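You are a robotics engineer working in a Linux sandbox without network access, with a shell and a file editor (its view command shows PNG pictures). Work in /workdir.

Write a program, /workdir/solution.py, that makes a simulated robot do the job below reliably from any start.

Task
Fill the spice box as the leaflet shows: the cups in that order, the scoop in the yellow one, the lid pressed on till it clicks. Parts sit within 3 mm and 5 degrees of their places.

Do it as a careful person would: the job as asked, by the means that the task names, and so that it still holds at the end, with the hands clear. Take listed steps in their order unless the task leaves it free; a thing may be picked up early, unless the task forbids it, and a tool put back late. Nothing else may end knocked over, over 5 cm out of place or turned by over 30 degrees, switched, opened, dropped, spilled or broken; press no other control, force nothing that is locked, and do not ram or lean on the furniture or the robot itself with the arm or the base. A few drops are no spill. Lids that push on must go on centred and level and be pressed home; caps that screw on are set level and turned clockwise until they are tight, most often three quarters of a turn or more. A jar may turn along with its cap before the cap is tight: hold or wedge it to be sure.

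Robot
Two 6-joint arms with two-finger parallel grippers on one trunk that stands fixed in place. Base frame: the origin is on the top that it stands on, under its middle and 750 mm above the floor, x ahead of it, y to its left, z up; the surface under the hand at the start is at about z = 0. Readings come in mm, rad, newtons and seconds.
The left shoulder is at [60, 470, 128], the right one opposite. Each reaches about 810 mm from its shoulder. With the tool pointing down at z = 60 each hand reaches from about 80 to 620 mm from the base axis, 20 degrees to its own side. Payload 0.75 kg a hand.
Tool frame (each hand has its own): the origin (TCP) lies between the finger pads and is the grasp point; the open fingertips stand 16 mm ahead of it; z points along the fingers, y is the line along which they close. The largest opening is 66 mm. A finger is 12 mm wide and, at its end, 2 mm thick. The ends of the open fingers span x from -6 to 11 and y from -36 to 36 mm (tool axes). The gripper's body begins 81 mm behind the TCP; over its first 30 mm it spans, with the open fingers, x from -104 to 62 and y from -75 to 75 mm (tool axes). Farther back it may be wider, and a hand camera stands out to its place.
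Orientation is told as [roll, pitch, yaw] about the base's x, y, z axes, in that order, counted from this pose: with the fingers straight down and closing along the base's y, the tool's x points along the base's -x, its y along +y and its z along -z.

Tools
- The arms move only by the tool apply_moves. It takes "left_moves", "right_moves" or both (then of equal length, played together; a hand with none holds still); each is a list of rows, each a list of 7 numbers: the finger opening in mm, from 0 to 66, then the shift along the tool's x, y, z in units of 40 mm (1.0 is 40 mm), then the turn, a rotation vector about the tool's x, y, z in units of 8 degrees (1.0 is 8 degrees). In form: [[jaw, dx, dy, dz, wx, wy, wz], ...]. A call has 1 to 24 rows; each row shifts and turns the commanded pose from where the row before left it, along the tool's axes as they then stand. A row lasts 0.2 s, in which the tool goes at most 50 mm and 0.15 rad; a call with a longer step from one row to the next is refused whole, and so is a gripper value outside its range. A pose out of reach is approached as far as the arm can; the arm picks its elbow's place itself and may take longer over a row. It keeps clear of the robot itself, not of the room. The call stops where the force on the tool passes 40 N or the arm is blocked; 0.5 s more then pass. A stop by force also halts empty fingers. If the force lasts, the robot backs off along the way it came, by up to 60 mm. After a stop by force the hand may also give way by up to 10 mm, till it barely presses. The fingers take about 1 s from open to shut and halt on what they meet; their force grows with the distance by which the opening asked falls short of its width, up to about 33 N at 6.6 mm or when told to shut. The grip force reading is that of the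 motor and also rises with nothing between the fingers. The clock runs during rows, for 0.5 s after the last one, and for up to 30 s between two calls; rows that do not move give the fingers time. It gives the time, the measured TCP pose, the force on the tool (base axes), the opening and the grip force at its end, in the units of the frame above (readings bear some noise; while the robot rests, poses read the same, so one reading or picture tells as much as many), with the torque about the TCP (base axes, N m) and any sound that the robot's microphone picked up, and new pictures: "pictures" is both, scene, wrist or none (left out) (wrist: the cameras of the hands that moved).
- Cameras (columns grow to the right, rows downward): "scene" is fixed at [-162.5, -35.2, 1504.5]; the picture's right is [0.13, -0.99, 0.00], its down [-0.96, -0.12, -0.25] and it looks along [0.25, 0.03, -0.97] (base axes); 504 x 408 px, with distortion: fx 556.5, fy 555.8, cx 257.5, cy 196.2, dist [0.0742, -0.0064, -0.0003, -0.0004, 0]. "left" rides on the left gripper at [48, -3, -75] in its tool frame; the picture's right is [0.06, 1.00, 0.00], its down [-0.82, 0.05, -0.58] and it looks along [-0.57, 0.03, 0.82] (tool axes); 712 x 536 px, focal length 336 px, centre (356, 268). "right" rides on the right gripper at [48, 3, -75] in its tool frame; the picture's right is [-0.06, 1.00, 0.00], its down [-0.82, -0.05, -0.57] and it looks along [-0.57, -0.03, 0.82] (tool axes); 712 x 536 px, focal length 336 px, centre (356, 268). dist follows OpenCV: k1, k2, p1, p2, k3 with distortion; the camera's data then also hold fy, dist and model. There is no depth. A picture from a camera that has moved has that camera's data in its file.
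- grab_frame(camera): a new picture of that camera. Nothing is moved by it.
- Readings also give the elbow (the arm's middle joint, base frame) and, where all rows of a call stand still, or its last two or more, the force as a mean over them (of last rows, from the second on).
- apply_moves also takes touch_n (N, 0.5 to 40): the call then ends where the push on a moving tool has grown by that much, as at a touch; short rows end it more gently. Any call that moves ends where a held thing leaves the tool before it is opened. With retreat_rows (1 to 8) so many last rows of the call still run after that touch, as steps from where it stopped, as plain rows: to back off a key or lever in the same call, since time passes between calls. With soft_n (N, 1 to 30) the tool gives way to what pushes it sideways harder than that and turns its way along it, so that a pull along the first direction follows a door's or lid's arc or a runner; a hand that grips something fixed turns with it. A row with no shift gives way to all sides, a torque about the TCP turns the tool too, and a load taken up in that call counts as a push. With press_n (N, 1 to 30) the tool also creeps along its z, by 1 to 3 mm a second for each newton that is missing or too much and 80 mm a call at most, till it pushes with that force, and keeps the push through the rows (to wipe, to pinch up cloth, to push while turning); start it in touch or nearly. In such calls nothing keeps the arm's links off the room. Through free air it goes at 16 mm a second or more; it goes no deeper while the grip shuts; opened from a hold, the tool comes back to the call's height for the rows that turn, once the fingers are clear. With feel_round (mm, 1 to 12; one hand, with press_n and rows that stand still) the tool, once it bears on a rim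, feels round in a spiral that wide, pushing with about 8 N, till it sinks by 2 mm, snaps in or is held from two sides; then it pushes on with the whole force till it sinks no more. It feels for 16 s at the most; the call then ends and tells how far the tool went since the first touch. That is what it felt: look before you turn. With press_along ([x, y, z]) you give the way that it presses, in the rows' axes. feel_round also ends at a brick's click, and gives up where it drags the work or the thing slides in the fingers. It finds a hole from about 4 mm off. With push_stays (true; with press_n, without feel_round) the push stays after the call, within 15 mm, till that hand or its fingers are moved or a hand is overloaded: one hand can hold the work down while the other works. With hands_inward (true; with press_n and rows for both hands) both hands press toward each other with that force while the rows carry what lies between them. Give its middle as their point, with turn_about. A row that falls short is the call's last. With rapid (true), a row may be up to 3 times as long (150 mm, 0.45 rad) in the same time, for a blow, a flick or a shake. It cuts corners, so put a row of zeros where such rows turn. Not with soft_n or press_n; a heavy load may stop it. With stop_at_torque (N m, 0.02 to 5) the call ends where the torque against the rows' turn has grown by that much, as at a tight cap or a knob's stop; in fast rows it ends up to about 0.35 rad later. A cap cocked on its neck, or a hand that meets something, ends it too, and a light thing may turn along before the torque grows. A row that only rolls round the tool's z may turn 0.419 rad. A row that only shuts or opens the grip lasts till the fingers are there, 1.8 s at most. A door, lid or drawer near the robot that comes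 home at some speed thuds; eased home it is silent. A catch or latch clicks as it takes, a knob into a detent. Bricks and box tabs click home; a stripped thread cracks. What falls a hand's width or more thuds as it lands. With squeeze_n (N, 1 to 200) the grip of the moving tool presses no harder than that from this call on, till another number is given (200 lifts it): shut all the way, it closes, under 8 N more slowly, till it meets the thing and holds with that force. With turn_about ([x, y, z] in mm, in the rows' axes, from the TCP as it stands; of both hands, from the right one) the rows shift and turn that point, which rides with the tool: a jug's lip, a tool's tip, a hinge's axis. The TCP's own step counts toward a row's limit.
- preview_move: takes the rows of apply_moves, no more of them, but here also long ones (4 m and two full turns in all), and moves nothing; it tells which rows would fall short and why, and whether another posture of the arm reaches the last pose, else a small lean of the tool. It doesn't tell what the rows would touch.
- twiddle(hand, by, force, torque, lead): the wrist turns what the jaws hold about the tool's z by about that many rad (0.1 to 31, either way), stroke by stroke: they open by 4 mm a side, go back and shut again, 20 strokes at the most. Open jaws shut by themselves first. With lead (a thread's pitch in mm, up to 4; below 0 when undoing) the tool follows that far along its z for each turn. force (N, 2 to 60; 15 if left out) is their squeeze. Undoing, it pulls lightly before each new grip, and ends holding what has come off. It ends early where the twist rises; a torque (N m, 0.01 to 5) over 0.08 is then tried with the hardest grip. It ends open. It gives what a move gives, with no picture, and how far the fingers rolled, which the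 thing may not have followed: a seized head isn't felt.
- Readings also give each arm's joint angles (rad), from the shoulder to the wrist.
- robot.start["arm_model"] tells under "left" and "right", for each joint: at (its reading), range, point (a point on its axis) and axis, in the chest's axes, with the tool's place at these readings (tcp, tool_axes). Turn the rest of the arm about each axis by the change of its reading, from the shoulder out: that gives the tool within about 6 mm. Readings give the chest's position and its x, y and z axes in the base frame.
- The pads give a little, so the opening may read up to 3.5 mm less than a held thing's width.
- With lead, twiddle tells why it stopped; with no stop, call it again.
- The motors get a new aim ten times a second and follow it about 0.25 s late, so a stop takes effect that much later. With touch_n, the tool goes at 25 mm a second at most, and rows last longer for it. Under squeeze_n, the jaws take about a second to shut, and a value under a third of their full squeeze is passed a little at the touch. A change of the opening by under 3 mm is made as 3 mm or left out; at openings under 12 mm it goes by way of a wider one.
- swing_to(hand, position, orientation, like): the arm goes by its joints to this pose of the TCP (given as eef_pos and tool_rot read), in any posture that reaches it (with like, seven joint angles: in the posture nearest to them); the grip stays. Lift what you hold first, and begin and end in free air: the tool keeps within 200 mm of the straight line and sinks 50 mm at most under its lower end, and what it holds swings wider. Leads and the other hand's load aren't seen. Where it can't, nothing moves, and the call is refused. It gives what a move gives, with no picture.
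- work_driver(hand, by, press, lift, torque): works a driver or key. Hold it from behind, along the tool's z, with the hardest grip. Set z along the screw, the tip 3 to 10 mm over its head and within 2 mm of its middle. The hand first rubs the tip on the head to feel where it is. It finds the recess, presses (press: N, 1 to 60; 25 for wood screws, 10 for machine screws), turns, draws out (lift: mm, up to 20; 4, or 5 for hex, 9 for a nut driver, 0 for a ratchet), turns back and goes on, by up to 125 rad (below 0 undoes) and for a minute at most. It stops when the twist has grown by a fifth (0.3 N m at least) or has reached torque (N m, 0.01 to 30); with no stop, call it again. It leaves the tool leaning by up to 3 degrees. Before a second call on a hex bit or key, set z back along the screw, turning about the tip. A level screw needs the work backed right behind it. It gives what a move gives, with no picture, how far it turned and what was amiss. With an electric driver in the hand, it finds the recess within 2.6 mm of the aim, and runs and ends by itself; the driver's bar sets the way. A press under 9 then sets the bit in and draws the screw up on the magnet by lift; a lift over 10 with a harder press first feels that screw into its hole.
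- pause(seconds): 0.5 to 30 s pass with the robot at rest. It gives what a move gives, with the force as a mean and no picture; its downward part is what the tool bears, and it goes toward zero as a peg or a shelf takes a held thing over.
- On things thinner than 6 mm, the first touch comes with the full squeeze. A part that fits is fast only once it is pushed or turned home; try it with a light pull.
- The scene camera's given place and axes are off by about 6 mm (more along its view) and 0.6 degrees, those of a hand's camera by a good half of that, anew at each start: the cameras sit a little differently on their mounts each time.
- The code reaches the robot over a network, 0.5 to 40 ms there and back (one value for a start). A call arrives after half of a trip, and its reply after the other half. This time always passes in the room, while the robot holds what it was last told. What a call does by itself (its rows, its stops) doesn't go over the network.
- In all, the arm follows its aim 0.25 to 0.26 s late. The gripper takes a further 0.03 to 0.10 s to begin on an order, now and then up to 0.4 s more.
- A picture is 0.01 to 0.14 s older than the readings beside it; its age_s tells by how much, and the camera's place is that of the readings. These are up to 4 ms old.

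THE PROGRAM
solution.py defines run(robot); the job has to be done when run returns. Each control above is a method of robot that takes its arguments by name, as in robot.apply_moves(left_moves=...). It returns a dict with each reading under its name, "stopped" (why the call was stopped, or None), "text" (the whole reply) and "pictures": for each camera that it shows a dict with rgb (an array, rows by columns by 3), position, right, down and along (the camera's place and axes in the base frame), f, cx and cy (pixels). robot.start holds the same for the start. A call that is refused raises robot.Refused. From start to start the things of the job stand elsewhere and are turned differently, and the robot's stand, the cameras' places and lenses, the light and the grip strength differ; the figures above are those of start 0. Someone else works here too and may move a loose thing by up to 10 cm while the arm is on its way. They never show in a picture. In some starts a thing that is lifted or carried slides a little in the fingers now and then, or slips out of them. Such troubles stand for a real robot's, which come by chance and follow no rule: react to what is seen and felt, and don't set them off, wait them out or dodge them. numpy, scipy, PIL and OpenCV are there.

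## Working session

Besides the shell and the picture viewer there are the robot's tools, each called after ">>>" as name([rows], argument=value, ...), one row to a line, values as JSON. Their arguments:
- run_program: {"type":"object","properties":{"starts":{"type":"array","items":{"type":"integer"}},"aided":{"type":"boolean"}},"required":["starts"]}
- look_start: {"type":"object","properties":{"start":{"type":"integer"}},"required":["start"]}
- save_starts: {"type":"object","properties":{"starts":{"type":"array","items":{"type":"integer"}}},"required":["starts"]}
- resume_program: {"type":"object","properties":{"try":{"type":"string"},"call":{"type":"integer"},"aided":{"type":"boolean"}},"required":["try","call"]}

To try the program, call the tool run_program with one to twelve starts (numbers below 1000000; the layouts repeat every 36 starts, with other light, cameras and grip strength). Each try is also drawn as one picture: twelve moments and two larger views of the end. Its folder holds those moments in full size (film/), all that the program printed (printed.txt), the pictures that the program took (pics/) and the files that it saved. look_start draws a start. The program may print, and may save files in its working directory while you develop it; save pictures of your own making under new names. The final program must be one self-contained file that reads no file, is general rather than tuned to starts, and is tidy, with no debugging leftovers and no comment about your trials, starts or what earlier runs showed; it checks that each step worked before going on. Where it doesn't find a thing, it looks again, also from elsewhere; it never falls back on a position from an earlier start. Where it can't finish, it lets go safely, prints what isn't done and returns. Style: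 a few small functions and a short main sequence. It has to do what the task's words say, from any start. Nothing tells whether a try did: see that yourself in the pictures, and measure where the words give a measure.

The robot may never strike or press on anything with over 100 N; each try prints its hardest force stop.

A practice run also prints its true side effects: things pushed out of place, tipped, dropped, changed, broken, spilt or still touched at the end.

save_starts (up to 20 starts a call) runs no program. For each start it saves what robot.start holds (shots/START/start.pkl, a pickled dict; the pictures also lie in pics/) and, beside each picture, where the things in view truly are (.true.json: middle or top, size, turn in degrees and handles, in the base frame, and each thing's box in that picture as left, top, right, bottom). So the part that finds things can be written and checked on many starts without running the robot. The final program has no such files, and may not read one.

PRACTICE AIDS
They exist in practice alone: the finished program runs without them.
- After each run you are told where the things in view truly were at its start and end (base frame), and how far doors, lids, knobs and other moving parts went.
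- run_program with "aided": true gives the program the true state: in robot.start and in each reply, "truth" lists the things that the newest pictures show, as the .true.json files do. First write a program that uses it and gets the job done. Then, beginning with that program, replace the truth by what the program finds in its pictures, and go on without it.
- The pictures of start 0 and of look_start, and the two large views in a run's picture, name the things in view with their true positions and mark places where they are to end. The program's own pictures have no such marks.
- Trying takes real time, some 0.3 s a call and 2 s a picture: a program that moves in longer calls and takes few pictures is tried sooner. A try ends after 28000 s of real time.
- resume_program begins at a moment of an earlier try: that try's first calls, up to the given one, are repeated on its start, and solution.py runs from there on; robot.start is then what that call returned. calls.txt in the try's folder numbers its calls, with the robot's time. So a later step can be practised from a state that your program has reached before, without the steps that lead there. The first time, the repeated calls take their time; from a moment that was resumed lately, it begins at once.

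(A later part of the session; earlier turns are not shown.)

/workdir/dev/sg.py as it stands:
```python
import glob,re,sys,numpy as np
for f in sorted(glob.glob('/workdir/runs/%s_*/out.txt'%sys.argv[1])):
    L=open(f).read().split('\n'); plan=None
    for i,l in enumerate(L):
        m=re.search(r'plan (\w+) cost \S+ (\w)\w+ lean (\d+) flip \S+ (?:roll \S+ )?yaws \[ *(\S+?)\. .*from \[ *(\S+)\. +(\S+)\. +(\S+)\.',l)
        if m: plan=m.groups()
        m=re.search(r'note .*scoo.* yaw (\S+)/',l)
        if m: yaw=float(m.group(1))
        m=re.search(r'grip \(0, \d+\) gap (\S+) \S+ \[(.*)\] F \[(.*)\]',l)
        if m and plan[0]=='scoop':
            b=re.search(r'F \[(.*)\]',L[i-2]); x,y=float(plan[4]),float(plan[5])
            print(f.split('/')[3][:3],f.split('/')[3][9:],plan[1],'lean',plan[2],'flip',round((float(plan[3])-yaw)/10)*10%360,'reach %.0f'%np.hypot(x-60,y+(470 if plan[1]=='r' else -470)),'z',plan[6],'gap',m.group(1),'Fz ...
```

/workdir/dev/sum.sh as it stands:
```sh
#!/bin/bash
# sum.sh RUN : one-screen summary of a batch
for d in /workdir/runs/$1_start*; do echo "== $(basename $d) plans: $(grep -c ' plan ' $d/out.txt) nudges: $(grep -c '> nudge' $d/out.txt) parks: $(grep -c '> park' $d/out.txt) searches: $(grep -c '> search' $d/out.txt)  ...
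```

>>> run_program(starts=[85,121,44], aided=true)

```text
start 85: the program ran to its end; ended at 730 s after 473 calls; force stops 0; side effects: none; picture: runs/026_start85/film.png
truly, at the start (base frame, mm): turmeric cup middle [160.0, -202.0, 20.0], turned 150.0 degrees; chilli cup middle [349.0, 259.0, 20.0], turned -141.0 degrees; salt cup middle [186.0, -295.0, 20.0], turned 109.0 degrees; cardamom cup middle [155.0, -7.0, 20.0], turned 56.0 degrees; lentil cup middle [476.0, 257.0, 20.0], turned 76.0 degrees; mustard cup middle [188.0, 331.0, 20.0], turned -82.0 degrees; cumin cup middle [162.0, 123.0, 20.0], turned -42.0 degrees; spice scoop middle [191.0, -457.0, 5.0], turned -20.0 degrees; spice box lid middle [342.0, -279.0, 18.0], turned -97.0 degrees; spice box middle [310.0, -25.0, 23.0], turned -90.0 degrees; spice box leaflet middle [584.0, -25.0, 133.0], turned -90.0 degrees; rice tin middle [231.0, -540.0, 23.0], turned -90.0 degrees; stew tin middle [361.0, -550.0, 23.0], turned -90.0 degrees
truly, at the end (base frame, mm): turmeric cup middle [310.0, -25.0, 24.0], turned 136.0 degrees; chilli cup middle [368.0, -25.0, 24.0], turned 93.0 degrees; salt cup middle [339.0, -75.0, 24.0], turned -168.0 degrees; cardamom cup middle [281.0, -75.0, 24.0], turned 35.0 degrees; lentil cup middle [253.0, -25.0, 24.0], turned -103.0 degrees; mustard cup middle [282.0, 24.0, 24.0], turned -89.0 degrees; cumin cup middle [338.0, 25.0, 24.0], turned -78.0 degrees; spice scoop middle [310.0, -26.0, 36.0], turned -90.0 degrees; spice box lid middle [311.0, -25.0, 52.0], turned -54.0 degrees; pan lid middle [570.0, 435.0, 106.0], turned -94.0 degrees; stew tin middle [361.0, -550.0, 23.0], turned -90.0 degrees; clear tub middle [570.0,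 435.0, 50.0], turned -94.0 degrees; rice tin middle [231.0, -540.0, 23.0], turned -90.0 degrees; tiffin lid middle [483.0, -605.0, 18.0], turned -90.0 degrees; dal tin middle [376.0, -680.0, 23.0], turned -90.0 degrees; tiffin carrier middle [237.0, -680.0, 70.0], turned -90.0 degrees

start 121: the program ran to its end; ended at 677 s after 443 calls; force stops 0; side effects: none; picture: runs/026_start121/film.png
truly, at the start (base frame, mm): turmeric cup middle [160.0, -202.0, 20.0], turned 150.0 degrees; chilli cup middle [349.0, 259.0, 20.0], turned -141.0 degrees; salt cup middle [186.0, -295.0, 20.0], turned 109.0 degrees; cardamom cup middle [155.0, -7.0, 20.0], turned 56.0 degrees; lentil cup middle [476.0, 257.0, 20.0], turned 76.0 degrees; mustard cup middle [188.0, 331.0, 20.0], turned -82.0 degrees; cumin cup middle [162.0, 124.0, 20.0], turned -42.0 degrees; spice scoop middle [191.0, -457.0, 5.0], turned -20.0 degrees; spice box lid middle [342.0, -278.0, 18.0], turned -97.0 degrees; spice box middle [311.0, -25.0, 23.0], turned -90.0 degrees; spice box leaflet middle [584.0, -25.0, 133.0], turned -90.0 degrees; rice tin middle [231.0, -540.0, 23.0], turned -90.0 degrees; stew tin middle [361.0, -550.0, 23.0], turned -90.0 degrees; pan lid middle [570.0, 435.0, 106.0], turned -94.0 degrees
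truly, at the end (base frame, mm): turmeric cup middle [310.0, -24.0, 24.0], turned 146.0 degrees; chilli cup middle [368.0, -24.0, 24.0], turned 92.0 degrees; salt cup middle [339.0, -74.0, 24.0], turned -167.0 degrees; cardamom cup middle [282.0, -75.0, 24.0], turned 80.0 degrees; lentil cup middle [252.0, -26.0, 24.0], turned -104.0 degrees; mustard cup middle [280.0, 24.0, 24.0], turned -89.0 degrees; cumin cup middle [339.0, 26.0, 24.0], turned -79.0 degrees; spice scoop middle [311.0, -23.0, 36.0], turned -90.0 degrees; spice box lid middle [310.0, -25.0, 52.0], turned -66.0 degrees; pan lid middle [570.0, 435.0, 106.0], turned -94.0 degrees; stew tin middle [361.0, -550.0, 23.0], turned -90.0 degrees; clear tub middle [570.0, 435.0, 50.0], turned -94.0 degrees; rice tin middle [231.0, -540.0, 23.0], turned -90.0 degrees; tiffin lid middle [483.0, -605.0, 18.0], turned -90.0 degrees; dal tin middle [376.0, -680.0, 23.0], turned -90.0 degrees; tiffin carrier middle [237.0, -680.0, 70.0], turned -90.0 degrees

start 44: the program ran to its end; ended at 682 s after 436 calls; force stops 0; side effects: none; picture: runs/026_start44/film.png
truly, at the start (base frame, mm): turmeric cup middle [102.0, -331.0, 20.0], turned -67.0 degrees; chilli cup middle [384.0, 256.0, 20.0], turned -27.0 degrees; salt cup middle [368.0, -438.0, 20.0], turned 101.0 degrees; cardamom cup middle [338.0, 146.0, 20.0], turned -119.0 degrees; lentil cup middle [96.0, 310.0, 20.0], turned -131.0 degrees; mustard cup middle [204.0, 254.0, 20.0], turned -81.0 degrees; cumin cup middle [130.0, 43.0, 20.0], turned 150.0 degrees; spice scoop middle [182.0, -403.0, 5.0], turned 78.0 degrees; spice box lid middle [363.0, -249.0, 18.0], turned -95.0 degrees; pan lid middle [570.0, 435.0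, 106.0], turned -94.0 degrees; clear tub middle [570.0, 435.0, 50.0], turned -94.0 degrees; stew tin middle [361.0, -550.0, 23.0], turned -90.0 degrees; tiffin lid middle [483.0, -605.0, 18.0], turned -90.0 degrees; rice tin middle [231.0, -540.0, 23.0], turned -90.0 degrees; dal tin middle [376.0, -680.0, 23.0], turned -90.0 degrees; tiffin carrier middle [237.0, -680.0, 70.0], turned -90.0 degrees
truly, at the end (base frame, mm): turmeric cup middle [310.0, -26.0, 24.0], turned -127.0 degrees; chilli cup middle [367.0, -26.0, 24.0], turned -124.0 degrees; salt cup middle [339.0, -76.0, 24.0], turned -175.0 degrees; cardamom cup middle [282.0, -76.0, 24.0], turned -4.0 degrees; lentil cup middle [253.0, -27.0, 24.0], turned -55.0 degrees; mustard cup middle [283.0, 23.0, 24.0], turned -76.0 degrees; cumin cup middle [339.0, 23.0, 24.0], turned 114.0 degrees; spice scoop middle [310.0, -26.0, 36.0], turned -90.0 degrees; spice box lid middle [310.0, -26.0, 52.0], turned -66.0 degrees; pan lid middle [570.0, 435.0, 106.0], turned -94.0 degrees; stew tin middle [361.0, -550.0, 23.0], turned -90.0 degrees; clear tub middle [570.0, 435.0, 50.0], turned -94.0 degrees; rice tin middle [231.0, -540.0, 23.0], turned -90.0 degrees; tiffin lid middle [483.0, -605.0, 18.0], turned -90.0 degrees; dal tin middle [376.0, -680.0, 23.0], turned -90.0 degrees; tiffin carrier middle [237.0, -680.0, 70.0], turned -90.0 degrees
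```

```bash
cd /workdir; dev/sum.sh 026; grep -h "plan scoop" runs/026_*/out.txt | cut -c1-150; python3 dev/sg.py 026; grep -n "abs(grasp.roll)" src/p4_plan.py solution.py | cut -c1-170
```

```text
== 026_start121 plans: 11 nudges: 0 parks: 1 searches: 1 snap at: press 20 snap
 676 #443 END turm[0. 1.] card[ 0.6 -0.4] salt[0.4 0.6] chil[0.8 1.] cumi[0.4 1.4] must[-1.4 -0.6] lent[-0.8 -1.] scoo[1. 2.] yaw -90 lid[0. 0.]
== 026_start44 plans: 10 nudges: 0 parks: 1 searches: 0 snap at: press 16 snap
 682 #436 END turm[0. 0.] card[ 0.6 -0.4] salt[ 0.4 -0.4] chil[-0.2 0.] cumi[ 0.4 -0.6] must[ 1.6 -0.6] lent[ 0.2 -1.] scoo[0. 0.] yaw -90 lid[0. 0.]
== 026_start85 plans: 11 nudges: 1 parks: 1 searches: 1 snap at: press 16 snap
 730 #473 END turm[-1. 0.] card[-1.4 -0.4] salt[-0.6 -0.4] chil[-0.2 0.] cumi[-1.6 0.4] must[-0.4 -0.6] lent[-0.8 -0.] scoo[-1. -1.] yaw -90 lid[0. 0.]
 522 #342   plan scoop cost 7.5 right lean 24 flip 30 roll -15 yaws [  6. -60.] from [ 195. -456.    0.] to [ 118. -210.    0.]
 569 #368   plan scoop cost 0.0 right lean 0 flip 180 roll 0 yaws [90. 90.] from [ 118. -210.    0.] to [316. -23.  31.]
 573 #364   plan scoop cost 4.6 right lean 24 flip 0 roll 0 yaws [ 78. -90.] from [ 188. -399.    0.] to [314. -22.  31.]
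 560 #366   plan scoop cost 7.2 right lean 24 flip 30 roll -15 yaws [  9. -60.] from [ 195. -455.    0.] to [ 118. -210.    0.]
 612 #396   plan scoop cost 0.0 right lean 0 flip 180 roll 0 yaws [90. 90.] from [ 118. -210.    0.] to [316. -23.  31.]
026 121 r lean 24 flip 30 reach 136 z 0 gap 6.9 Fz  2.9 ->  0.2
026 121 r lean 0 flip 150 reach 266 z 0 gap 6.9 Fz  4.0 ->  5.8
026 44 r lean 24 flip 0 reach 146 z 0 gap 7.0 Fz  4.0 ->  5.9
026 85 r lean 24 flip 30 reach 136 z 0 gap 7.0 Fz None ->  0.1
026 85 r lean 0 flip 150 reach 266 z 0 gap 7.0 Fz  1.1 ->  1.8
src/p4_plan.py:22:    tips = place + ahead * heading(yaw) + (TIP_HEIGHT[grasp.kind] + 4 * slant + 6 * abs(grasp.roll)) * UP
src/p4_plan.py:82:        extra += .4 * grasp.flip * (grasp.kind == 'cup') + 4 * abs(np.sin(grasp.flip)) + 25 * abs(grasp.roll)
solution.py:602:    tips = place + ahead * heading(yaw) + (TIP_HEIGHT[grasp.kind] + 4 * slant + 6 * abs(grasp.roll)) * UP
solution.py:662:        extra += .4 * grasp.flip * (grasp.kind == 'cup') + 4 * abs(np.sin(grasp.flip)) + 5 * abs(grasp.roll)
```

```bash
cd /workdir; sed -i 's/25 \* abs(grasp.roll)/15 * abs(grasp.roll)/' src/p4_plan.py; dev/build.sh; cat dev/slips.py | head -30; for r in 020 021 022 025 026; do python3 dev/slips.py $r; done 2>&1 | cut -c1-170 | head -50
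```

```text
1159 dev/core.py
import re,sys,glob,numpy as np
for f in sorted(x for r in sys.argv[1:] for x in glob.glob('/workdir/runs/%s_*/out.txt'%r)):
    L=open(f).read().split('\n')
    for i,l in enumerate(L):
        if 'PRINT' in l and ('left the tool' in l or 'slipped' in l):
            n=l.split('PRINT ')[1].split(':')[0]
            P=lambda rng:next((L[k] for k in rng if ' plan ' in L[k]),'')
            a,b=P(range(i,0,-1)),P(range(i,len(L))); fr=lambda s:np.array(re.search(r'from \[(.*?)\]',s).group(1).split(),float)
            tcp=np.array(re.search(r'\[(.*?)\]',L[i+1]).group(1).split(),float) if 'grip' in L[i+1] else None
            d=fr(b)-fr(a) if b else np.zeros(3)
            print(f.split('/')[3],n,re.search(r'row \d+',l) and re.search(r'row \d+',l).group(0),'lift' if 'grip (0' in L[i-2] else 'carry',re.search(r'(left|right) lean.*?\]',a).group(0),'from',fr(a)[:2],'tcp',tcp,'fell by %.0f toward %.0f'%(np.hypot(*d[:2]),np.degrees(np.arctan2(d[1],d[0]))%360))
020_start29 salt row 6 lift right lean 0 flip False yaws [ 30. 129.] from [ 193. -210.] tcp [ 192.1 -212.6   94.9] fell by 1 toward 315
020_start8 mustard row 9 lift left lean 0 flip False yaws [300. 309.] from [205. 257.] tcp [204.1 261.6 111.9] fell by 37 toward 246
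021_start51 lid row 7 lift right lean 0 flip False yaws [45. 60.] from [ 340. -252.] tcp [ 337.8 -252.6   93.4] fell by 1 toward 225
021_start55 cardamom row 7 lift right lean 0 flip False yaws [ 0. 69.] from [120.  15.] tcp [116.7  13.9 103. ] fell by 4 toward 194
021_start55 cardamom row 8 lift right lean 12 flip False yaws [30. 69.] from [116.  14.] tcp [113.8  12.1 107.6] fell by 12 toward 222
022_start38 cardamom row 9 lift right lean 0 flip False yaws [75. 69.] from [151. -54.] tcp [152.2 -58.3 108.7] fell by 25 toward 209
022_start59 salt row 7 lift right lean 0 flip False yaws [ 30. 129.] from [ 212. -388.] tcp [ 210.9 -391.7  105.3] fell by 3 toward 252
022_start63 turmeric row 7 lift right lean 0 flip False yaws [30. 60.] from [ 228. -339.] tcp [ 225.6 -342.3  102.1] fell by 3 toward 225
025_start49 cardamom row 6 lift right lean 0 flip False yaws [45. 69.] from [160.  -4.] tcp [156.9  -7.1  99.6] fell by 4 toward 243
025_start49 chilli row 7 lift left lean 24 flip False yaws [270. 189.] from [402. 191.] tcp [399.5 191.9  98.7] fell by 3 toward 135
```

>>> run_program(starts=[108,109,110,111,112,113,114,115,116,117,118,119], aided=true)

```text
start 108: the program ran to its end; ended at 627 s after 399 calls; force stops 0; side effects: none; picture: runs/027_start108/film.png
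truly, at the start (base frame, mm): turmeric cup middle [239.0, -189.0, 20.0], turned -5.0 degrees; chilli cup middle [130.0, 255.0, 20.0], turned -85.0 degrees; salt cup middle [225.0, -363.0, 20.0], turned -143.0 degrees; cardamom cup middle [327.0, 161.0, 20.0], turned 152.0 degrees; lentil cup middle [150.0, 114.0, 20.0], turned 103.0 degrees; mustard cup middle [294.0, 253.0, 20.0], turned 111.0 degrees; cumin cup middle [141.0, -95.0, 20.0], turned -70.0 degrees; spice scoop middle [394.0, -174.0, 5.0], turned 7.0 degrees; spice box lid middle [388.0, -371.0, 18.0], turned -6.0 degrees; pan lid middle [570.0, 435.0, 106.0], turned -94.0 degrees; clear tub middle [570.0, 435.0, 50.0], turned -94.0 degrees; rice tin middle [231.0, -540.0, 23.0], turned -90.0 degrees; stew tin middle [361.0, -550.0, 23.0], turned -90.0 degrees; spice box middle [310.0, -25.0, 23.0], turned -90.0 degrees
truly, at the end (base frame, mm): turmeric cup middle [309.0, -25.0, 24.0], turned -5.0 degrees; chilli cup middle [367.0, -27.0, 24.0], turned 179.0 degrees; salt cup middle [339.0, -76.0, 24.0], turned -45.0 degrees; cardamom cup middle [281.0, -75.0, 24.0], turned -94.0 degrees; lentil cup middle [252.0, -26.0, 24.0], turned 178.0 degrees; mustard cup middle [281.0, 24.0, 24.0], turned 105.0 degrees; cumin cup middle [338.0, 24.0, 24.0], turned 134.0 degrees; spice scoop middle [309.0, -26.0, 36.0], turned -90.0 degrees; spice box lid middle [310.0, -26.0, 52.0], turned 39.0 degrees; pan lid middle [570.0, 435.0, 106.0], turned -94.0 degrees; stew tin middle [361.0, -550.0, 23.0], turned -90.0 degrees; clear tub middle [570.0, 435.0, 50.0], turned -94.0 degrees; rice tin middle [231.0, -540.0, 23.0], turned -90.0 degrees; tiffin lid middle [483.0, -605.0, 18.0], turned -90.0 degrees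; dal tin middle [376.0, -680.0, 23.0], turned -90.0 degrees; tiffin carrier middle [237.0, -680.0, 70.0], turned -90.0 degrees

start 109: the program ran to its end; ended at 654 s after 421 calls; force stops 0; side effects: none; picture: runs/027_start109/film.png
truly, at the start (base frame, mm): turmeric cup middle [95.0, -241.0, 20.0], turned -155.0 degrees; chilli cup middle [148.0, 317.0, 20.0], turned 1.0 degrees; salt cup middle [371.0, -366.0, 20.0], turned 90.0 degrees; cardamom cup middle [132.0, 183.0, 20.0], turned 6.0 degrees; lentil cup middle [414.0, 173.0, 20.0], turned 117.0 degrees; mustard cup middle [372.0, 393.0, 20.0], turned 96.0 degrees; cumin cup middle [230.0, 422.0, 20.0], turned 95.0 degrees; spice scoop middle [205.0, -295.0, 5.0], turned 169.0 degrees; spice box lid middle [359.0, -205.0, 18.0], turned -102.0 degrees; spice box middle [310.0, 25.0, 23.0], turned -90.0 degrees; spice box leaflet middle [584.0, 25.0, 133.0], turned -90.0 degrees; stew tin middle [361.0, -500.0, 23.0], turned -90.0 degrees; rice tin middle [231.0, -490.0, 23.0], turned -90.0 degrees; tiffin lid middle [483.0, -555.0, 18.0], turned -90.0 degrees; dal tin middle [376.0, -630.0, 23.0], turned -90.0 degrees; tiffin carrier middle [237.0, -630.0, 70.0], turned -90.0 degrees
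truly, at the end (base frame, mm): turmeric cup middle [311.0, 23.0, 24.0], turned -67.0 degrees; chilli cup middle [367.0, 25.0, 24.0], turned -124.0 degrees; salt cup middle [339.0, -26.0, 24.0], turned -155.0 degrees; cardamom cup middle [282.0, -26.0, 24.0], turned 151.0 degrees; lentil cup middle [253.0, 23.0, 24.0], turned -79.0 degrees; mustard cup middle [282.0, 73.0, 24.0], turned 60.0 degrees; cumin cup middle [338.0, 74.0, 24.0], turned -4.0 degrees; spice scoop middle [310.0, 23.0, 36.0], turned -90.0 degrees; spice box lid middle [310.0, 24.0, 52.0], turned -87.0 degrees; pan lid middle [570.0, 485.0, 106.0], turned -94.0 degrees; stew tin middle [361.0, -500.0, 23.0], turned -90.0 degrees; clear tub middle [570.0, 485.0, 50.0], turned -94.0 degrees; tiffin lid middle [483.0, -555.0, 18.0], turned -90.0 degrees; rice tin middle [231.0, -490.0, 23.0], turned -90.0 degrees; dal tin middle [376.0, -630.0, 23.0], turned -90.0 degrees; tiffin carrier middle [237.0, -630.0, 70.0], turned -90.0 degrees

start 110: the program ran to its end; ended at 655 s after 432 calls; force stops 0; side effects: none; picture: runs/027_start110/film.png
truly, at the start (base frame, mm): turmeric cup middle [146.0, 79.0, 20.0], turned -169.0 degrees; chilli cup middle [31.0, 259.0, 20.0], turned 179.0 degrees; salt cup middle [83.0, -258.0, 20.0], turned 42.0 degrees; cardamom cup middle [154.0, -56.0, 20.0], turned 115.0 degrees; lentil cup middle [124.0, 182.0, 20.0], turned -121.0 degrees; mustard cup middle [295.0, 223.0, 20.0], turned -33.0 degrees; cumin cup middle [406.0, 361.0, 20.0], turned -152.0 degrees; spice scoop middle [89.0, -140.0, 5.0], turned 2.0 degrees; spice box lid middle [360.0, -187.0, 18.0], turned -93.0 degrees; spice box middle [310.0, 25.0, 23.0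], turned -90.0 degrees; spice box leaflet middle [584.0, 25.0, 133.0], turned -90.0 degrees; pan lid middle [570.0, 485.0, 106.0], turned -94.0 degrees
truly, at the end (base frame, mm): turmeric cup middle [310.0, 23.0, 24.0], turned -155.0 degrees; chilli cup middle [367.0, 25.0, 24.0], turned 98.0 degrees; salt cup middle [338.0, -26.0, 24.0], turned -85.0 degrees; cardamom cup middle [281.0, -26.0, 24.0], turned 108.0 degrees; lentil cup middle [252.0, 25.0, 24.0], turned -45.0 degrees; mustard cup middle [281.0, 73.0, 24.0], turned -39.0 degrees; cumin cup middle [340.0, 74.0, 24.0], turned 142.0 degrees; spice scoop middle [310.0, 25.0, 36.0], turned -90.0 degrees; spice box lid middle [310.0, 24.0, 52.0], turned -78.0 degrees; pan lid middle [570.0, 485.0, 106.0], turned -94.0 degrees; stew tin middle [361.0, -500.0, 23.0], turned -90.0 degrees; clear tub middle [570.0, 485.0, 50.0], turned -94.0 degrees; tiffin lid middle [483.0, -555.0, 18.0], turned -90.0 degrees; rice tin middle [231.0, -490.0, 23.0], turned -90.0 degrees; dal tin middle [376.0, -630.0, 23.0], turned -90.0 degrees; tiffin carrier middle [237.0, -630.0, 70.0], turned -90.0 degrees

start 111: the program ran to its end; ended at 680 s after 445 calls; force stops 0; side effects: none; picture: runs/027_start111/film.png
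truly, at the start (base frame, mm): turmeric cup middle [32.0, -303.0, 20.0], turned 89.0 degrees; chilli cup middle [138.0, 27.0, 20.0], turned 16.0 degrees; salt cup middle [281.0, -173.0, 20.0], turned -70.0 degrees; cardamom cup middle [412.0, 219.0, 20.0], turned -4.0 degrees; lentil cup middle [390.0, 354.0, 20.0], turned 137.0 degrees; mustard cup middle [90.0, 173.0, 20.0], turned 66.0 degrees; cumin cup middle [259.0, 124.0, 20.0], turned 79.0 degrees; spice scoop middle [144.0, -156.0, 5.0], turned -167.0 degrees; spice box lid middle [384.0, -371.0, 18.0], turned -88.0 degrees; spice box middle [310.0, -25.0, 23.0], turned -90.0 degrees; spice box leaflet middle [584.0, -25.0, 133.0], turned -90.0 degrees; rice tin middle [231.0, -540.0, 23.0], turned -90.0 degrees; stew tin middle [361.0, -550.0, 23.0], turned -90.0 degrees
truly, at the end (base frame, mm): turmeric cup middle [310.0, -25.0, 24.0], turned 121.0 degrees; chilli cup middle [368.0, -25.0, 24.0], turned 130.0 degrees; salt cup middle [338.0, -75.0, 24.0], turned 13.0 degrees; cardamom cup middle [282.0, -74.0, 24.0], turned -145.0 degrees; lentil cup middle [253.0, -25.0, 24.0], turned 152.0 degrees; mustard cup middle [282.0, 25.0, 24.0], turned 91.0 degrees; cumin cup middle [340.0, 24.0, 24.0], turned 27.0 degrees; spice scoop middle [310.0, -24.0, 36.0], turned -90.0 degrees; spice box lid middle [311.0, -24.0, 52.0], turned -43.0 degrees; pan lid middle [570.0, 435.0, 106.0], turned -94.0 degrees; stew tin middle [361.0, -550.0, 23.0], turned -90.0 degrees; clear tub middle [570.0, 435.0, 50.0], turned -94.0 degrees; rice tin middle [231.0, -540.0, 23.0], turned -90.0 degrees; tiffin lid middle [483.0, -605.0, 18.0], turned -90.0 degrees; dal tin middle [376.0, -680.0, 23.0], turned -90.0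 degrees; tiffin carrier middle [237.0, -680.0, 70.0], turned -90.0 degrees

start 112: the program ran to its end; ended at 695 s after 446 calls; force stops 0; side effects: none; picture: runs/027_start112/film.png
truly, at the start (base frame, mm): turmeric cup middle [106.0, -270.0, 20.0], turned -143.0 degrees; chilli cup middle [226.0, 248.0, 20.0], turned 149.0 degrees; salt cup middle [211.0, -199.0, 20.0], turned 64.0 degrees; cardamom cup middle [351.0, 270.0, 20.0], turned -12.0 degrees; lentil cup middle [403.0, 155.0, 20.0], turned -108.0 degrees; mustard cup middle [112.0, 53.0, 20.0], turned -36.0 degrees; cumin cup middle [290.0, 121.0, 20.0], turned -111.0 degrees; spice scoop middle [241.0, -399.0, 5.0], turned 66.0 degrees; spice box lid middle [386.0, -260.0, 18.0], turned -90.0 degrees; spice box middle [311.0, -25.0, 23.0], turned -90.0 degrees; spice box leaflet middle [584.0, -25.0, 133.0], turned -90.0 degrees; stew tin middle [361.0, -550.0, 23.0], turned -90.0 degrees; rice tin middle [231.0, -540.0, 23.0], turned -90.0 degrees; tiffin lid middle [483.0, -605.0, 18.0], turned -90.0 degrees; pan lid middle [570.0, 435.0, 106.0], turned -94.0 degrees; dal tin middle [376.0, -680.0, 23.0], turned -90.0 degrees
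truly, at the end (base frame, mm): turmeric cup middle [309.0, -26.0, 24.0], turned -99.0 degrees; chilli cup middle [366.0, -27.0, 24.0], turned 37.0 degrees; salt cup middle [336.0, -74.0, 24.0], turned 133.0 degrees; cardamom cup middle [281.0, -74.0, 24.0], turned 102.0 degrees; lentil cup middle [252.0, -25.0, 24.0], turned -63.0 degrees; mustard cup middle [280.0, 25.0, 24.0], turned -87.0 degrees; cumin cup middle [337.0, 25.0, 24.0], turned -163.0 degrees; spice scoop middle [309.0, -25.0, 36.0], turned -90.0 degrees; spice box lid middle [309.0, -25.0, 52.0], turned -60.0 degrees; pan lid middle [570.0, 435.0, 106.0], turned -94.0 degrees; stew tin middle [361.0, -550.0, 23.0], turned -90.0 degrees; clear tub middle [570.0, 435.0, 50.0], turned -94.0 degrees; rice tin middle [231.0, -540.0, 23.0], turned -90.0 degrees; tiffin lid middle [483.0, -605.0, 18.0], turned -90.0 degrees; dal tin middle [376.0, -680.0, 23.0], turned -90.0 degrees; tiffin carrier middle [237.0, -680.0, 70.0], turned -90.0 degrees

start 113: the program ran to its end; ended at 966 s after 475 calls; force stops 0; side effects: none; picture: runs/027_start113/film.png
truly, at the start (base frame, mm): turmeric cup middle [292.0, 143.0, 20.0], turned 77.0 degrees; chilli cup middle [188.0, 292.0, 20.0], turned -130.0 degrees; salt cup middle [49.0, -324.0, 20.0], turned 24.0 degrees; cardamom cup middle [197.0, 155.0, 20.0], turned -175.0 degrees; lentil cup middle [394.0, 140.0, 20.0], turned 154.0 degrees; mustard cup middle [161.0, 74.0, 20.0], turned 105.0 degrees; cumin cup middle [433.0, 248.0, 20.0], turned 54.0 degrees; spice scoop middle [211.0, -173.0, 5.0], turned -102.0 degrees; spice box lid middle [365.0, -283.0, 18.0], turned -88.0 degrees; spice box middle [310.0, -25.0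, 23.0], turned -90.0 degrees; spice box leaflet middle [584.0, -25.0, 133.0], turned -90.0 degrees
truly, at the end (base frame, mm): turmeric cup middle [310.0, -25.0, 24.0], turned 61.0 degrees; chilli cup middle [188.0, 292.0, 20.0], turned -130.0 degrees; salt cup middle [282.0, -73.0, 62.0], turned 52.0 degrees; cardamom cup middle [283.0, -73.0, 24.0], turned -14.0 degrees; lentil cup middle [394.0, 140.0, 20.0], turned 154.0 degrees; mustard cup middle [161.0, 74.0, 20.0], turned 105.0 degrees; cumin cup middle [433.0, 248.0, 20.0], turned 54.0 degrees; spice scoop middle [211.0, -173.0, 5.0], turned -102.0 degrees; spice box lid middle [365.0, -283.0, 18.0], turned -88.0 degrees; pan lid middle [570.0, 435.0, 106.0], turned -94.0 degrees; stew tin middle [361.0, -550.0, 23.0], turned -90.0 degrees; clear tub middle [570.0, 435.0, 50.0], turned -94.0 degrees; rice tin middle [231.0, -540.0, 23.0], turned -90.0 degrees; tiffin lid middle [483.0, -605.0, 18.0], turned -90.0 degrees; dal tin middle [376.0, -680.0, 23.0], turned -90.0 degrees; tiffin carrier middle [237.0, -680.0, 70.0], turned -90.0 degrees
salt: stopped in row 14 (right hand): the held thing left the tool; the commanded pose is now the measured one
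Stopped: the salt could not be put in its place. Not done: salt, chilli, cumin, mustard, lentil, scoop, lid.

start 114: the program ran to its end; ended at 646 s after 413 calls; force stops 0; side effects: none; picture: runs/027_start114/film.png
truly, at the start (base frame, mm): turmeric cup middle [370.0, -330.0, 20.0], turned -178.0 degrees; chilli cup middle [101.0, 197.0, 20.0], turned -168.0 degrees; salt cup middle [160.0, -101.0, 20.0], turned -7.0 degrees; cardamom cup middle [175.0, 372.0, 20.0], turned -92.0 degrees; lentil cup middle [320.0, 250.0, 20.0], turned 125.0 degrees; mustard cup middle [397.0, 404.0, 20.0], turned 37.0 degrees; cumin cup middle [84.0, 88.0, 20.0], turned -84.0 degrees; spice scoop middle [172.0, -323.0, 5.0], turned 105.0 degrees; spice box lid middle [385.0, -160.0, 18.0], turned -90.0 degrees; spice box middle [310.0, 75.0, 23.0], turned -90.0 degrees; spice box leaflet middle [584.0, 75.0, 133.0], turned -90.0 degrees; rice tin middle [231.0, -440.0, 23.0], turned -90.0 degrees; stew tin middle [361.0, -450.0, 23.0], turned -90.0 degrees; tiffin lid middle [483.0, -505.0, 18.0], turned -90.0 degrees
truly, at the end (base frame, mm): turmeric cup middle [309.0, 74.0, 24.0], turned -43.0 degrees; chilli cup middle [368.0, 73.0, 24.0], turned 95.0 degrees; salt cup middle [339.0, 23.0, 24.0], turned -133.0 degrees; cardamom cup middle [281.0, 24.0, 24.0], turned 8.0 degrees; lentil cup middle [252.0, 74.0, 24.0], turned 169.0 degrees; mustard cup middle [282.0, 123.0, 24.0], turned -14.0 degrees; cumin cup middle [338.0, 123.0, 24.0], turned -105.0 degrees; spice scoop middle [310.0, 74.0, 36.0], turned -90.0 degrees; spice box lid middle [310.0, 74.0, 52.0], turned 135.0 degrees; stew tin middle [361.0, -450.0, 23.0], turned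 -90.0 degrees; pan lid middle [570.0, 535.0, 106.0], turned -94.0 degrees; tiffin lid middle [483.0, -505.0, 18.0], turned -90.0 degrees; dal tin middle [376.0, -580.0, 23.0], turned -90.0 degrees; rice tin middle [231.0, -440.0, 23.0], turned -90.0 degrees; clear tub middle [570.0, 535.0, 50.0], turned -94.0 degrees; tiffin carrier middle [237.0, -580.0, 70.0], turned -90.0 degrees

start 115: the program ran to its end; ended at 709 s after 388 calls; force stops 0; side effects: none; picture: runs/027_start115/film.png
truly, at the start (base frame, mm): turmeric cup middle [115.0, -197.0, 20.0], turned -109.0 degrees; chilli cup middle [137.0, 12.0, 20.0], turned 110.0 degrees; salt cup middle [179.0, -327.0, 20.0], turned 128.0 degrees; cardamom cup middle [115.0, 121.0, 20.0], turned -37.0 degrees; lentil cup middle [331.0, 148.0, 20.0], turned -172.0 degrees; mustard cup middle [154.0, 292.0, 20.0], turned -30.0 degrees; cumin cup middle [327.0, 338.0, 20.0], turned 116.0 degrees; spice scoop middle [272.0, -443.0, 5.0], turned -132.0 degrees; spice box lid middle [357.0, -236.0, 18.0], turned -92.0 degrees; spice box middle [311.0, -25.0, 23.0], turned -90.0 degrees; spice box leaflet middle [586.0, 28.0, 133.0], turned -90.0 degrees; rice tin middle [231.0, -540.0, 23.0], turned -90.0 degrees; pan lid middle [570.0, 435.0, 106.0], turned -94.0 degrees; stew tin middle [361.0, -550.0, 23.0], turned -90.0 degrees; clear tub middle [570.0, 435.0, 50.0], turned -94.0 degrees
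truly, at the end (base frame, mm): turmeric cup middle [312.0, -27.0, 24.0], turned -125.0 degrees; chilli cup middle [369.0, -25.0, 24.0], turned -139.0 degrees; salt cup middle [340.0, -75.0, 24.0], turned -117.0 degrees; cardamom cup middle [282.0, -75.0, 24.0], turned 78.0 degrees; lentil cup middle [331.0, 148.0, 20.0], turned -172.0 degrees; mustard cup middle [282.0, 24.0, 48.0], turned 165.0 degrees; cumin cup middle [339.0, 24.0, 24.0], turned 37.0 degrees; spice scoop middle [272.0, -443.0, 5.0], turned -132.0 degrees; spice box lid middle [357.0, -236.0, 18.0], turned -92.0 degrees; pan lid middle [570.0, 435.0, 106.0], turned -94.0 degrees; stew tin middle [361.0, -550.0, 23.0], turned -90.0 degrees; clear tub middle [570.0, 435.0, 50.0], turned -94.0 degrees; rice tin middle [231.0, -540.0, 23.0], turned -90.0 degrees; tiffin lid middle [483.0, -605.0, 18.0], turned -90.0 degrees; dal tin middle [376.0, -680.0, 23.0], turned -90.0 degrees; tiffin carrier middle [237.0, -680.0, 70.0], turned -90.0 degrees
mustard: stopped in row 14 (left hand): the held thing left the tool; the commanded pose is now the measured one
Stopped: the mustard is nowhere to be seen. Not done: mustard, lentil, scoop, lid.

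start 116: the program ran to its end; ended at 824 s after 505 calls; force stops 0; side effects: none; picture: runs/027_start116/film.png
truly, at the start (base frame, mm): turmeric cup middle [102.0, -331.0, 20.0], turned -67.0 degrees; chilli cup middle [384.0, 256.0, 20.0], turned -27.0 degrees; salt cup middle [368.0, -438.0, 20.0], turned 101.0 degrees; cardamom cup middle [338.0, 146.0, 20.0], turned -119.0 degrees; lentil cup middle [96.0, 310.0, 20.0], turned -131.0 degrees; mustard cup middle [204.0, 254.0, 20.0], turned -81.0 degrees; cumin cup middle [130.0, 43.0, 20.0], turned 150.0 degrees; spice scoop middle [182.0, -403.0, 5.0], turned 78.0 degrees; spice box lid middle [363.0, -249.0, 18.0], turned -95.0 degrees; pan lid middle [570.0, 435.0, 106.0], turned -94.0 degrees; clear tub middle [570.0, 435.0, 50.0], turned -94.0 degrees; stew tin middle [361.0, -550.0, 23.0], turned -90.0 degrees; rice tin middle [231.0, -540.0, 23.0], turned -90.0 degrees; tiffin lid middle [483.0, -605.0, 18.0], turned -90.0 degrees; tiffin carrier middle [237.0, -680.0, 70.0], turned -90.0 degrees; dal tin middle [376.0, -680.0, 23.0], turned -90.0 degrees
truly, at the end (base frame, mm): turmeric cup middle [310.0, -27.0, 24.0], turned -127.0 degrees; chilli cup middle [366.0, -27.0, 24.0], turned -124.0 degrees; salt cup middle [338.0, -76.0, 24.0], turned -174.0 degrees; cardamom cup middle [281.0, -76.0, 24.0], turned -5.0 degrees; lentil cup middle [252.0, -26.0, 24.0], turned -56.0 degrees; mustard cup middle [281.0, 24.0, 24.0], turned -75.0 degrees; cumin cup middle [339.0, 23.0, 24.0], turned 114.0 degrees; spice scoop middle [310.0, -25.0, 36.0], turned -90.0 degrees; spice box lid middle [310.0, -26.0, 52.0], turned -66.0 degrees; pan lid middle [570.0,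 435.0, 106.0], turned -94.0 degrees; stew tin middle [361.0, -550.0, 23.0], turned -90.0 degrees; clear tub middle [570.0, 435.0, 50.0], turned -94.0 degrees; rice tin middle [231.0, -540.0, 23.0], turned -90.0 degrees; tiffin lid middle [483.0, -605.0, 18.0], turned -90.0 degrees; dal tin middle [376.0, -680.0, 23.0], turned -90.0 degrees; tiffin carrier middle [237.0, -680.0, 70.0], turned -90.0 degrees
salt: stopped in row 6 (right hand): the held thing left the tool; the commanded pose is now the measured one
scoop: the scoop is not in its place

start 117: the program ran to its end; ended at 700 s after 442 calls; force stops 0; side effects: none; picture: runs/027_start117/film.png
truly, at the start (base frame, mm): turmeric cup middle [137.0, -33.0, 20.0], turned 47.0 degrees; chilli cup middle [434.0, 146.0, 20.0], turned 102.0 degrees; salt cup middle [176.0, -301.0, 20.0], turned 77.0 degrees; cardamom cup middle [324.0, 133.0, 20.0], turned 55.0 degrees; lentil cup middle [442.0, 8.0, 20.0], turned -94.0 degrees; mustard cup middle [279.0, 293.0, 20.0], turned -149.0 degrees; cumin cup middle [209.0, 136.0, 20.0], turned -99.0 degrees; spice scoop middle [78.0, -298.0, 5.0], turned 90.0 degrees; spice box lid middle [352.0, -261.0, 18.0], turned -164.0 degrees; spice box middle [310.0, -25.0, 23.0], turned -90.0 degrees; spice box leaflet middle [584.0, -25.0, 133.0], turned -90.0 degrees; rice tin middle [231.0, -540.0, 23.0], turned -90.0 degrees; stew tin middle [361.0, -550.0, 23.0], turned -90.0 degrees; pan lid middle [570.0, 435.0, 106.0], turned -94.0 degrees
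truly, at the end (base frame, mm): turmeric cup middle [310.0, -26.0, 24.0], turned 32.0 degrees; chilli cup middle [367.0, -25.0, 24.0], turned 111.0 degrees; salt cup middle [339.0, -76.0, 24.0], turned 145.0 degrees; cardamom cup middle [281.0, -75.0, 24.0], turned -162.0 degrees; lentil cup middle [253.0, -25.0, 24.0], turned 69.0 degrees; mustard cup middle [282.0, 24.0, 24.0], turned -169.0 degrees; cumin cup middle [339.0, 23.0, 24.0], turned -140.0 degrees; spice scoop middle [311.0, -25.0, 36.0], turned -91.0 degrees; spice box lid middle [310.0, -25.0, 52.0], turned -134.0 degrees; pan lid middle [570.0, 435.0, 106.0], turned -94.0 degrees; stew tin middle [361.0, -550.0, 23.0], turned -90.0 degrees; clear tub middle [570.0, 435.0, 50.0], turned -94.0 degrees; rice tin middle [231.0, -540.0, 23.0], turned -90.0 degrees; tiffin lid middle [483.0, -605.0, 18.0], turned -90.0 degrees; dal tin middle [376.0, -680.0, 23.0], turned -90.0 degrees

start 118: the program ran to its end; ended at 651 s after 421 calls; force stops 0; side effects: none; picture: runs/027_start118/film.png
truly, at the start (base frame, mm): turmeric cup middle [82.0, -168.0, 20.0], turned -121.0 degrees; chilli cup middle [245.0, 257.0, 20.0], turned -19.0 degrees; salt cup middle [153.0, -47.0, 20.0], turned 64.0 degrees; cardamom cup middle [265.0, 172.0, 20.0], turned -78.0 degrees; lentil cup middle [369.0, 165.0, 20.0], turned -143.0 degrees; mustard cup middle [124.0, 65.0, 20.0], turned 80.0 degrees; cumin cup middle [410.0, 334.0, 20.0], turned -1.0 degrees; spice scoop middle [130.0, -262.0, 5.0], turned -9.0 degrees; spice box lid middle [347.0, -276.0, 18.0], turned -89.0 degrees; spice box middle [311.0, -25.0, 23.0], turned -90.0 degrees; spice box leaflet middle [539.0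, 76.0, 133.0], turned -88.0 degrees; pan lid middle [570.0, 435.0, 106.0], turned -94.0 degrees; clear tub middle [570.0, 435.0, 50.0], turned -94.0 degrees; rice tin middle [231.0, -540.0, 23.0], turned -90.0 degrees; stew tin middle [361.0, -550.0, 23.0], turned -90.0 degrees
truly, at the end (base frame, mm): turmeric cup middle [310.0, -26.0, 24.0], turned -151.0 degrees; chilli cup middle [367.0, -26.0, 24.0], turned -145.0 degrees; salt cup middle [339.0, -76.0, 24.0], turned 103.0 degrees; cardamom cup middle [281.0, -76.0, 24.0], turned 37.0 degrees; lentil cup middle [252.0, -26.0, 24.0], turned -97.0 degrees; mustard cup middle [281.0, 23.0, 24.0], turned 104.0 degrees; cumin cup middle [339.0, 24.0, 24.0], turned 37.0 degrees; spice scoop middle [310.0, -25.0, 36.0], turned -89.0 degrees; spice box lid middle [310.0, -26.0, 52.0], turned -75.0 degrees; pan lid middle [570.0, 435.0, 106.0], turned -94.0 degrees; stew tin middle [361.0, -550.0, 23.0], turned -90.0 degrees; clear tub middle [570.0, 435.0, 50.0], turned -94.0 degrees; rice tin middle [231.0, -540.0, 23.0], turned -90.0 degrees; tiffin lid middle [483.0, -605.0, 18.0], turned -90.0 degrees; dal tin middle [376.0, -680.0, 23.0], turned -90.0 degrees; tiffin carrier middle [237.0, -680.0, 70.0], turned -90.0 degrees

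start 119: the program ran to its end; ended at 665 s after 411 calls; force stops 0; side effects: none; picture: runs/027_start119/film.png
truly, at the start (base frame, mm): turmeric cup middle [43.0, -247.0, 20.0], turned 54.0 degrees; chilli cup middle [256.0, 316.0, 20.0], turned 23.0 degrees; salt cup middle [108.0, -66.0, 20.0], turned -170.0 degrees; cardamom cup middle [120.0, 73.0, 20.0], turned 114.0 degrees; lentil cup middle [308.0, 472.0, 20.0], turned 66.0 degrees; mustard cup middle [152.0, 294.0, 20.0], turned 67.0 degrees; cumin cup middle [406.0, 332.0, 20.0], turned 56.0 degrees; spice scoop middle [422.0, -99.0, 5.0], turned 22.0 degrees; spice box lid middle [384.0, -256.0, 18.0], turned 180.0 degrees; spice box middle [310.0, 75.0, 23.0], turned -90.0 degrees; spice box leaflet middle [584.0, 75.0, 133.0], turned -90.0 degrees; stew tin middle [361.0, -450.0, 23.0], turned -90.0 degrees; rice tin middle [231.0, -440.0, 23.0], turned -90.0 degrees
truly, at the end (base frame, mm): turmeric cup middle [309.0, 72.0, 24.0], turned -96.0 degrees; chilli cup middle [366.0, 73.0, 24.0], turned -103.0 degrees; salt cup middle [337.0, 24.0, 24.0], turned -131.0 degrees; cardamom cup middle [281.0, 24.0, 24.0], turned 107.0 degrees; lentil cup middle [251.0, 73.0, 24.0], turned 66.0 degrees; mustard cup middle [280.0, 122.0, 24.0], turned 76.0 degrees; cumin cup middle [336.0, 123.0, 24.0], turned -10.0 degrees; spice scoop middle [309.0, 73.0, 36.0], turned -90.0 degrees; spice box lid middle [309.0, 73.0, 52.0], turned -90.0 degrees; stew tin middle [361.0, -450.0, 23.0], turned -90.0 degrees; pan lid middle [570.0, 535.0, 106.0], turned -94.0 degrees; tiffin lid middle [483.0, -505.0, 18.0], turned -90.0 degrees; dal tin middle [376.0, -580.0, 23.0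], turned -90.0 degrees; rice tin middle [231.0, -440.0, 23.0], turned -90.0 degrees; clear tub middle [570.0, 535.0, 50.0], turned -94.0 degrees; tiffin carrier middle [237.0, -580.0, 70.0], turned -90.0 degrees
```

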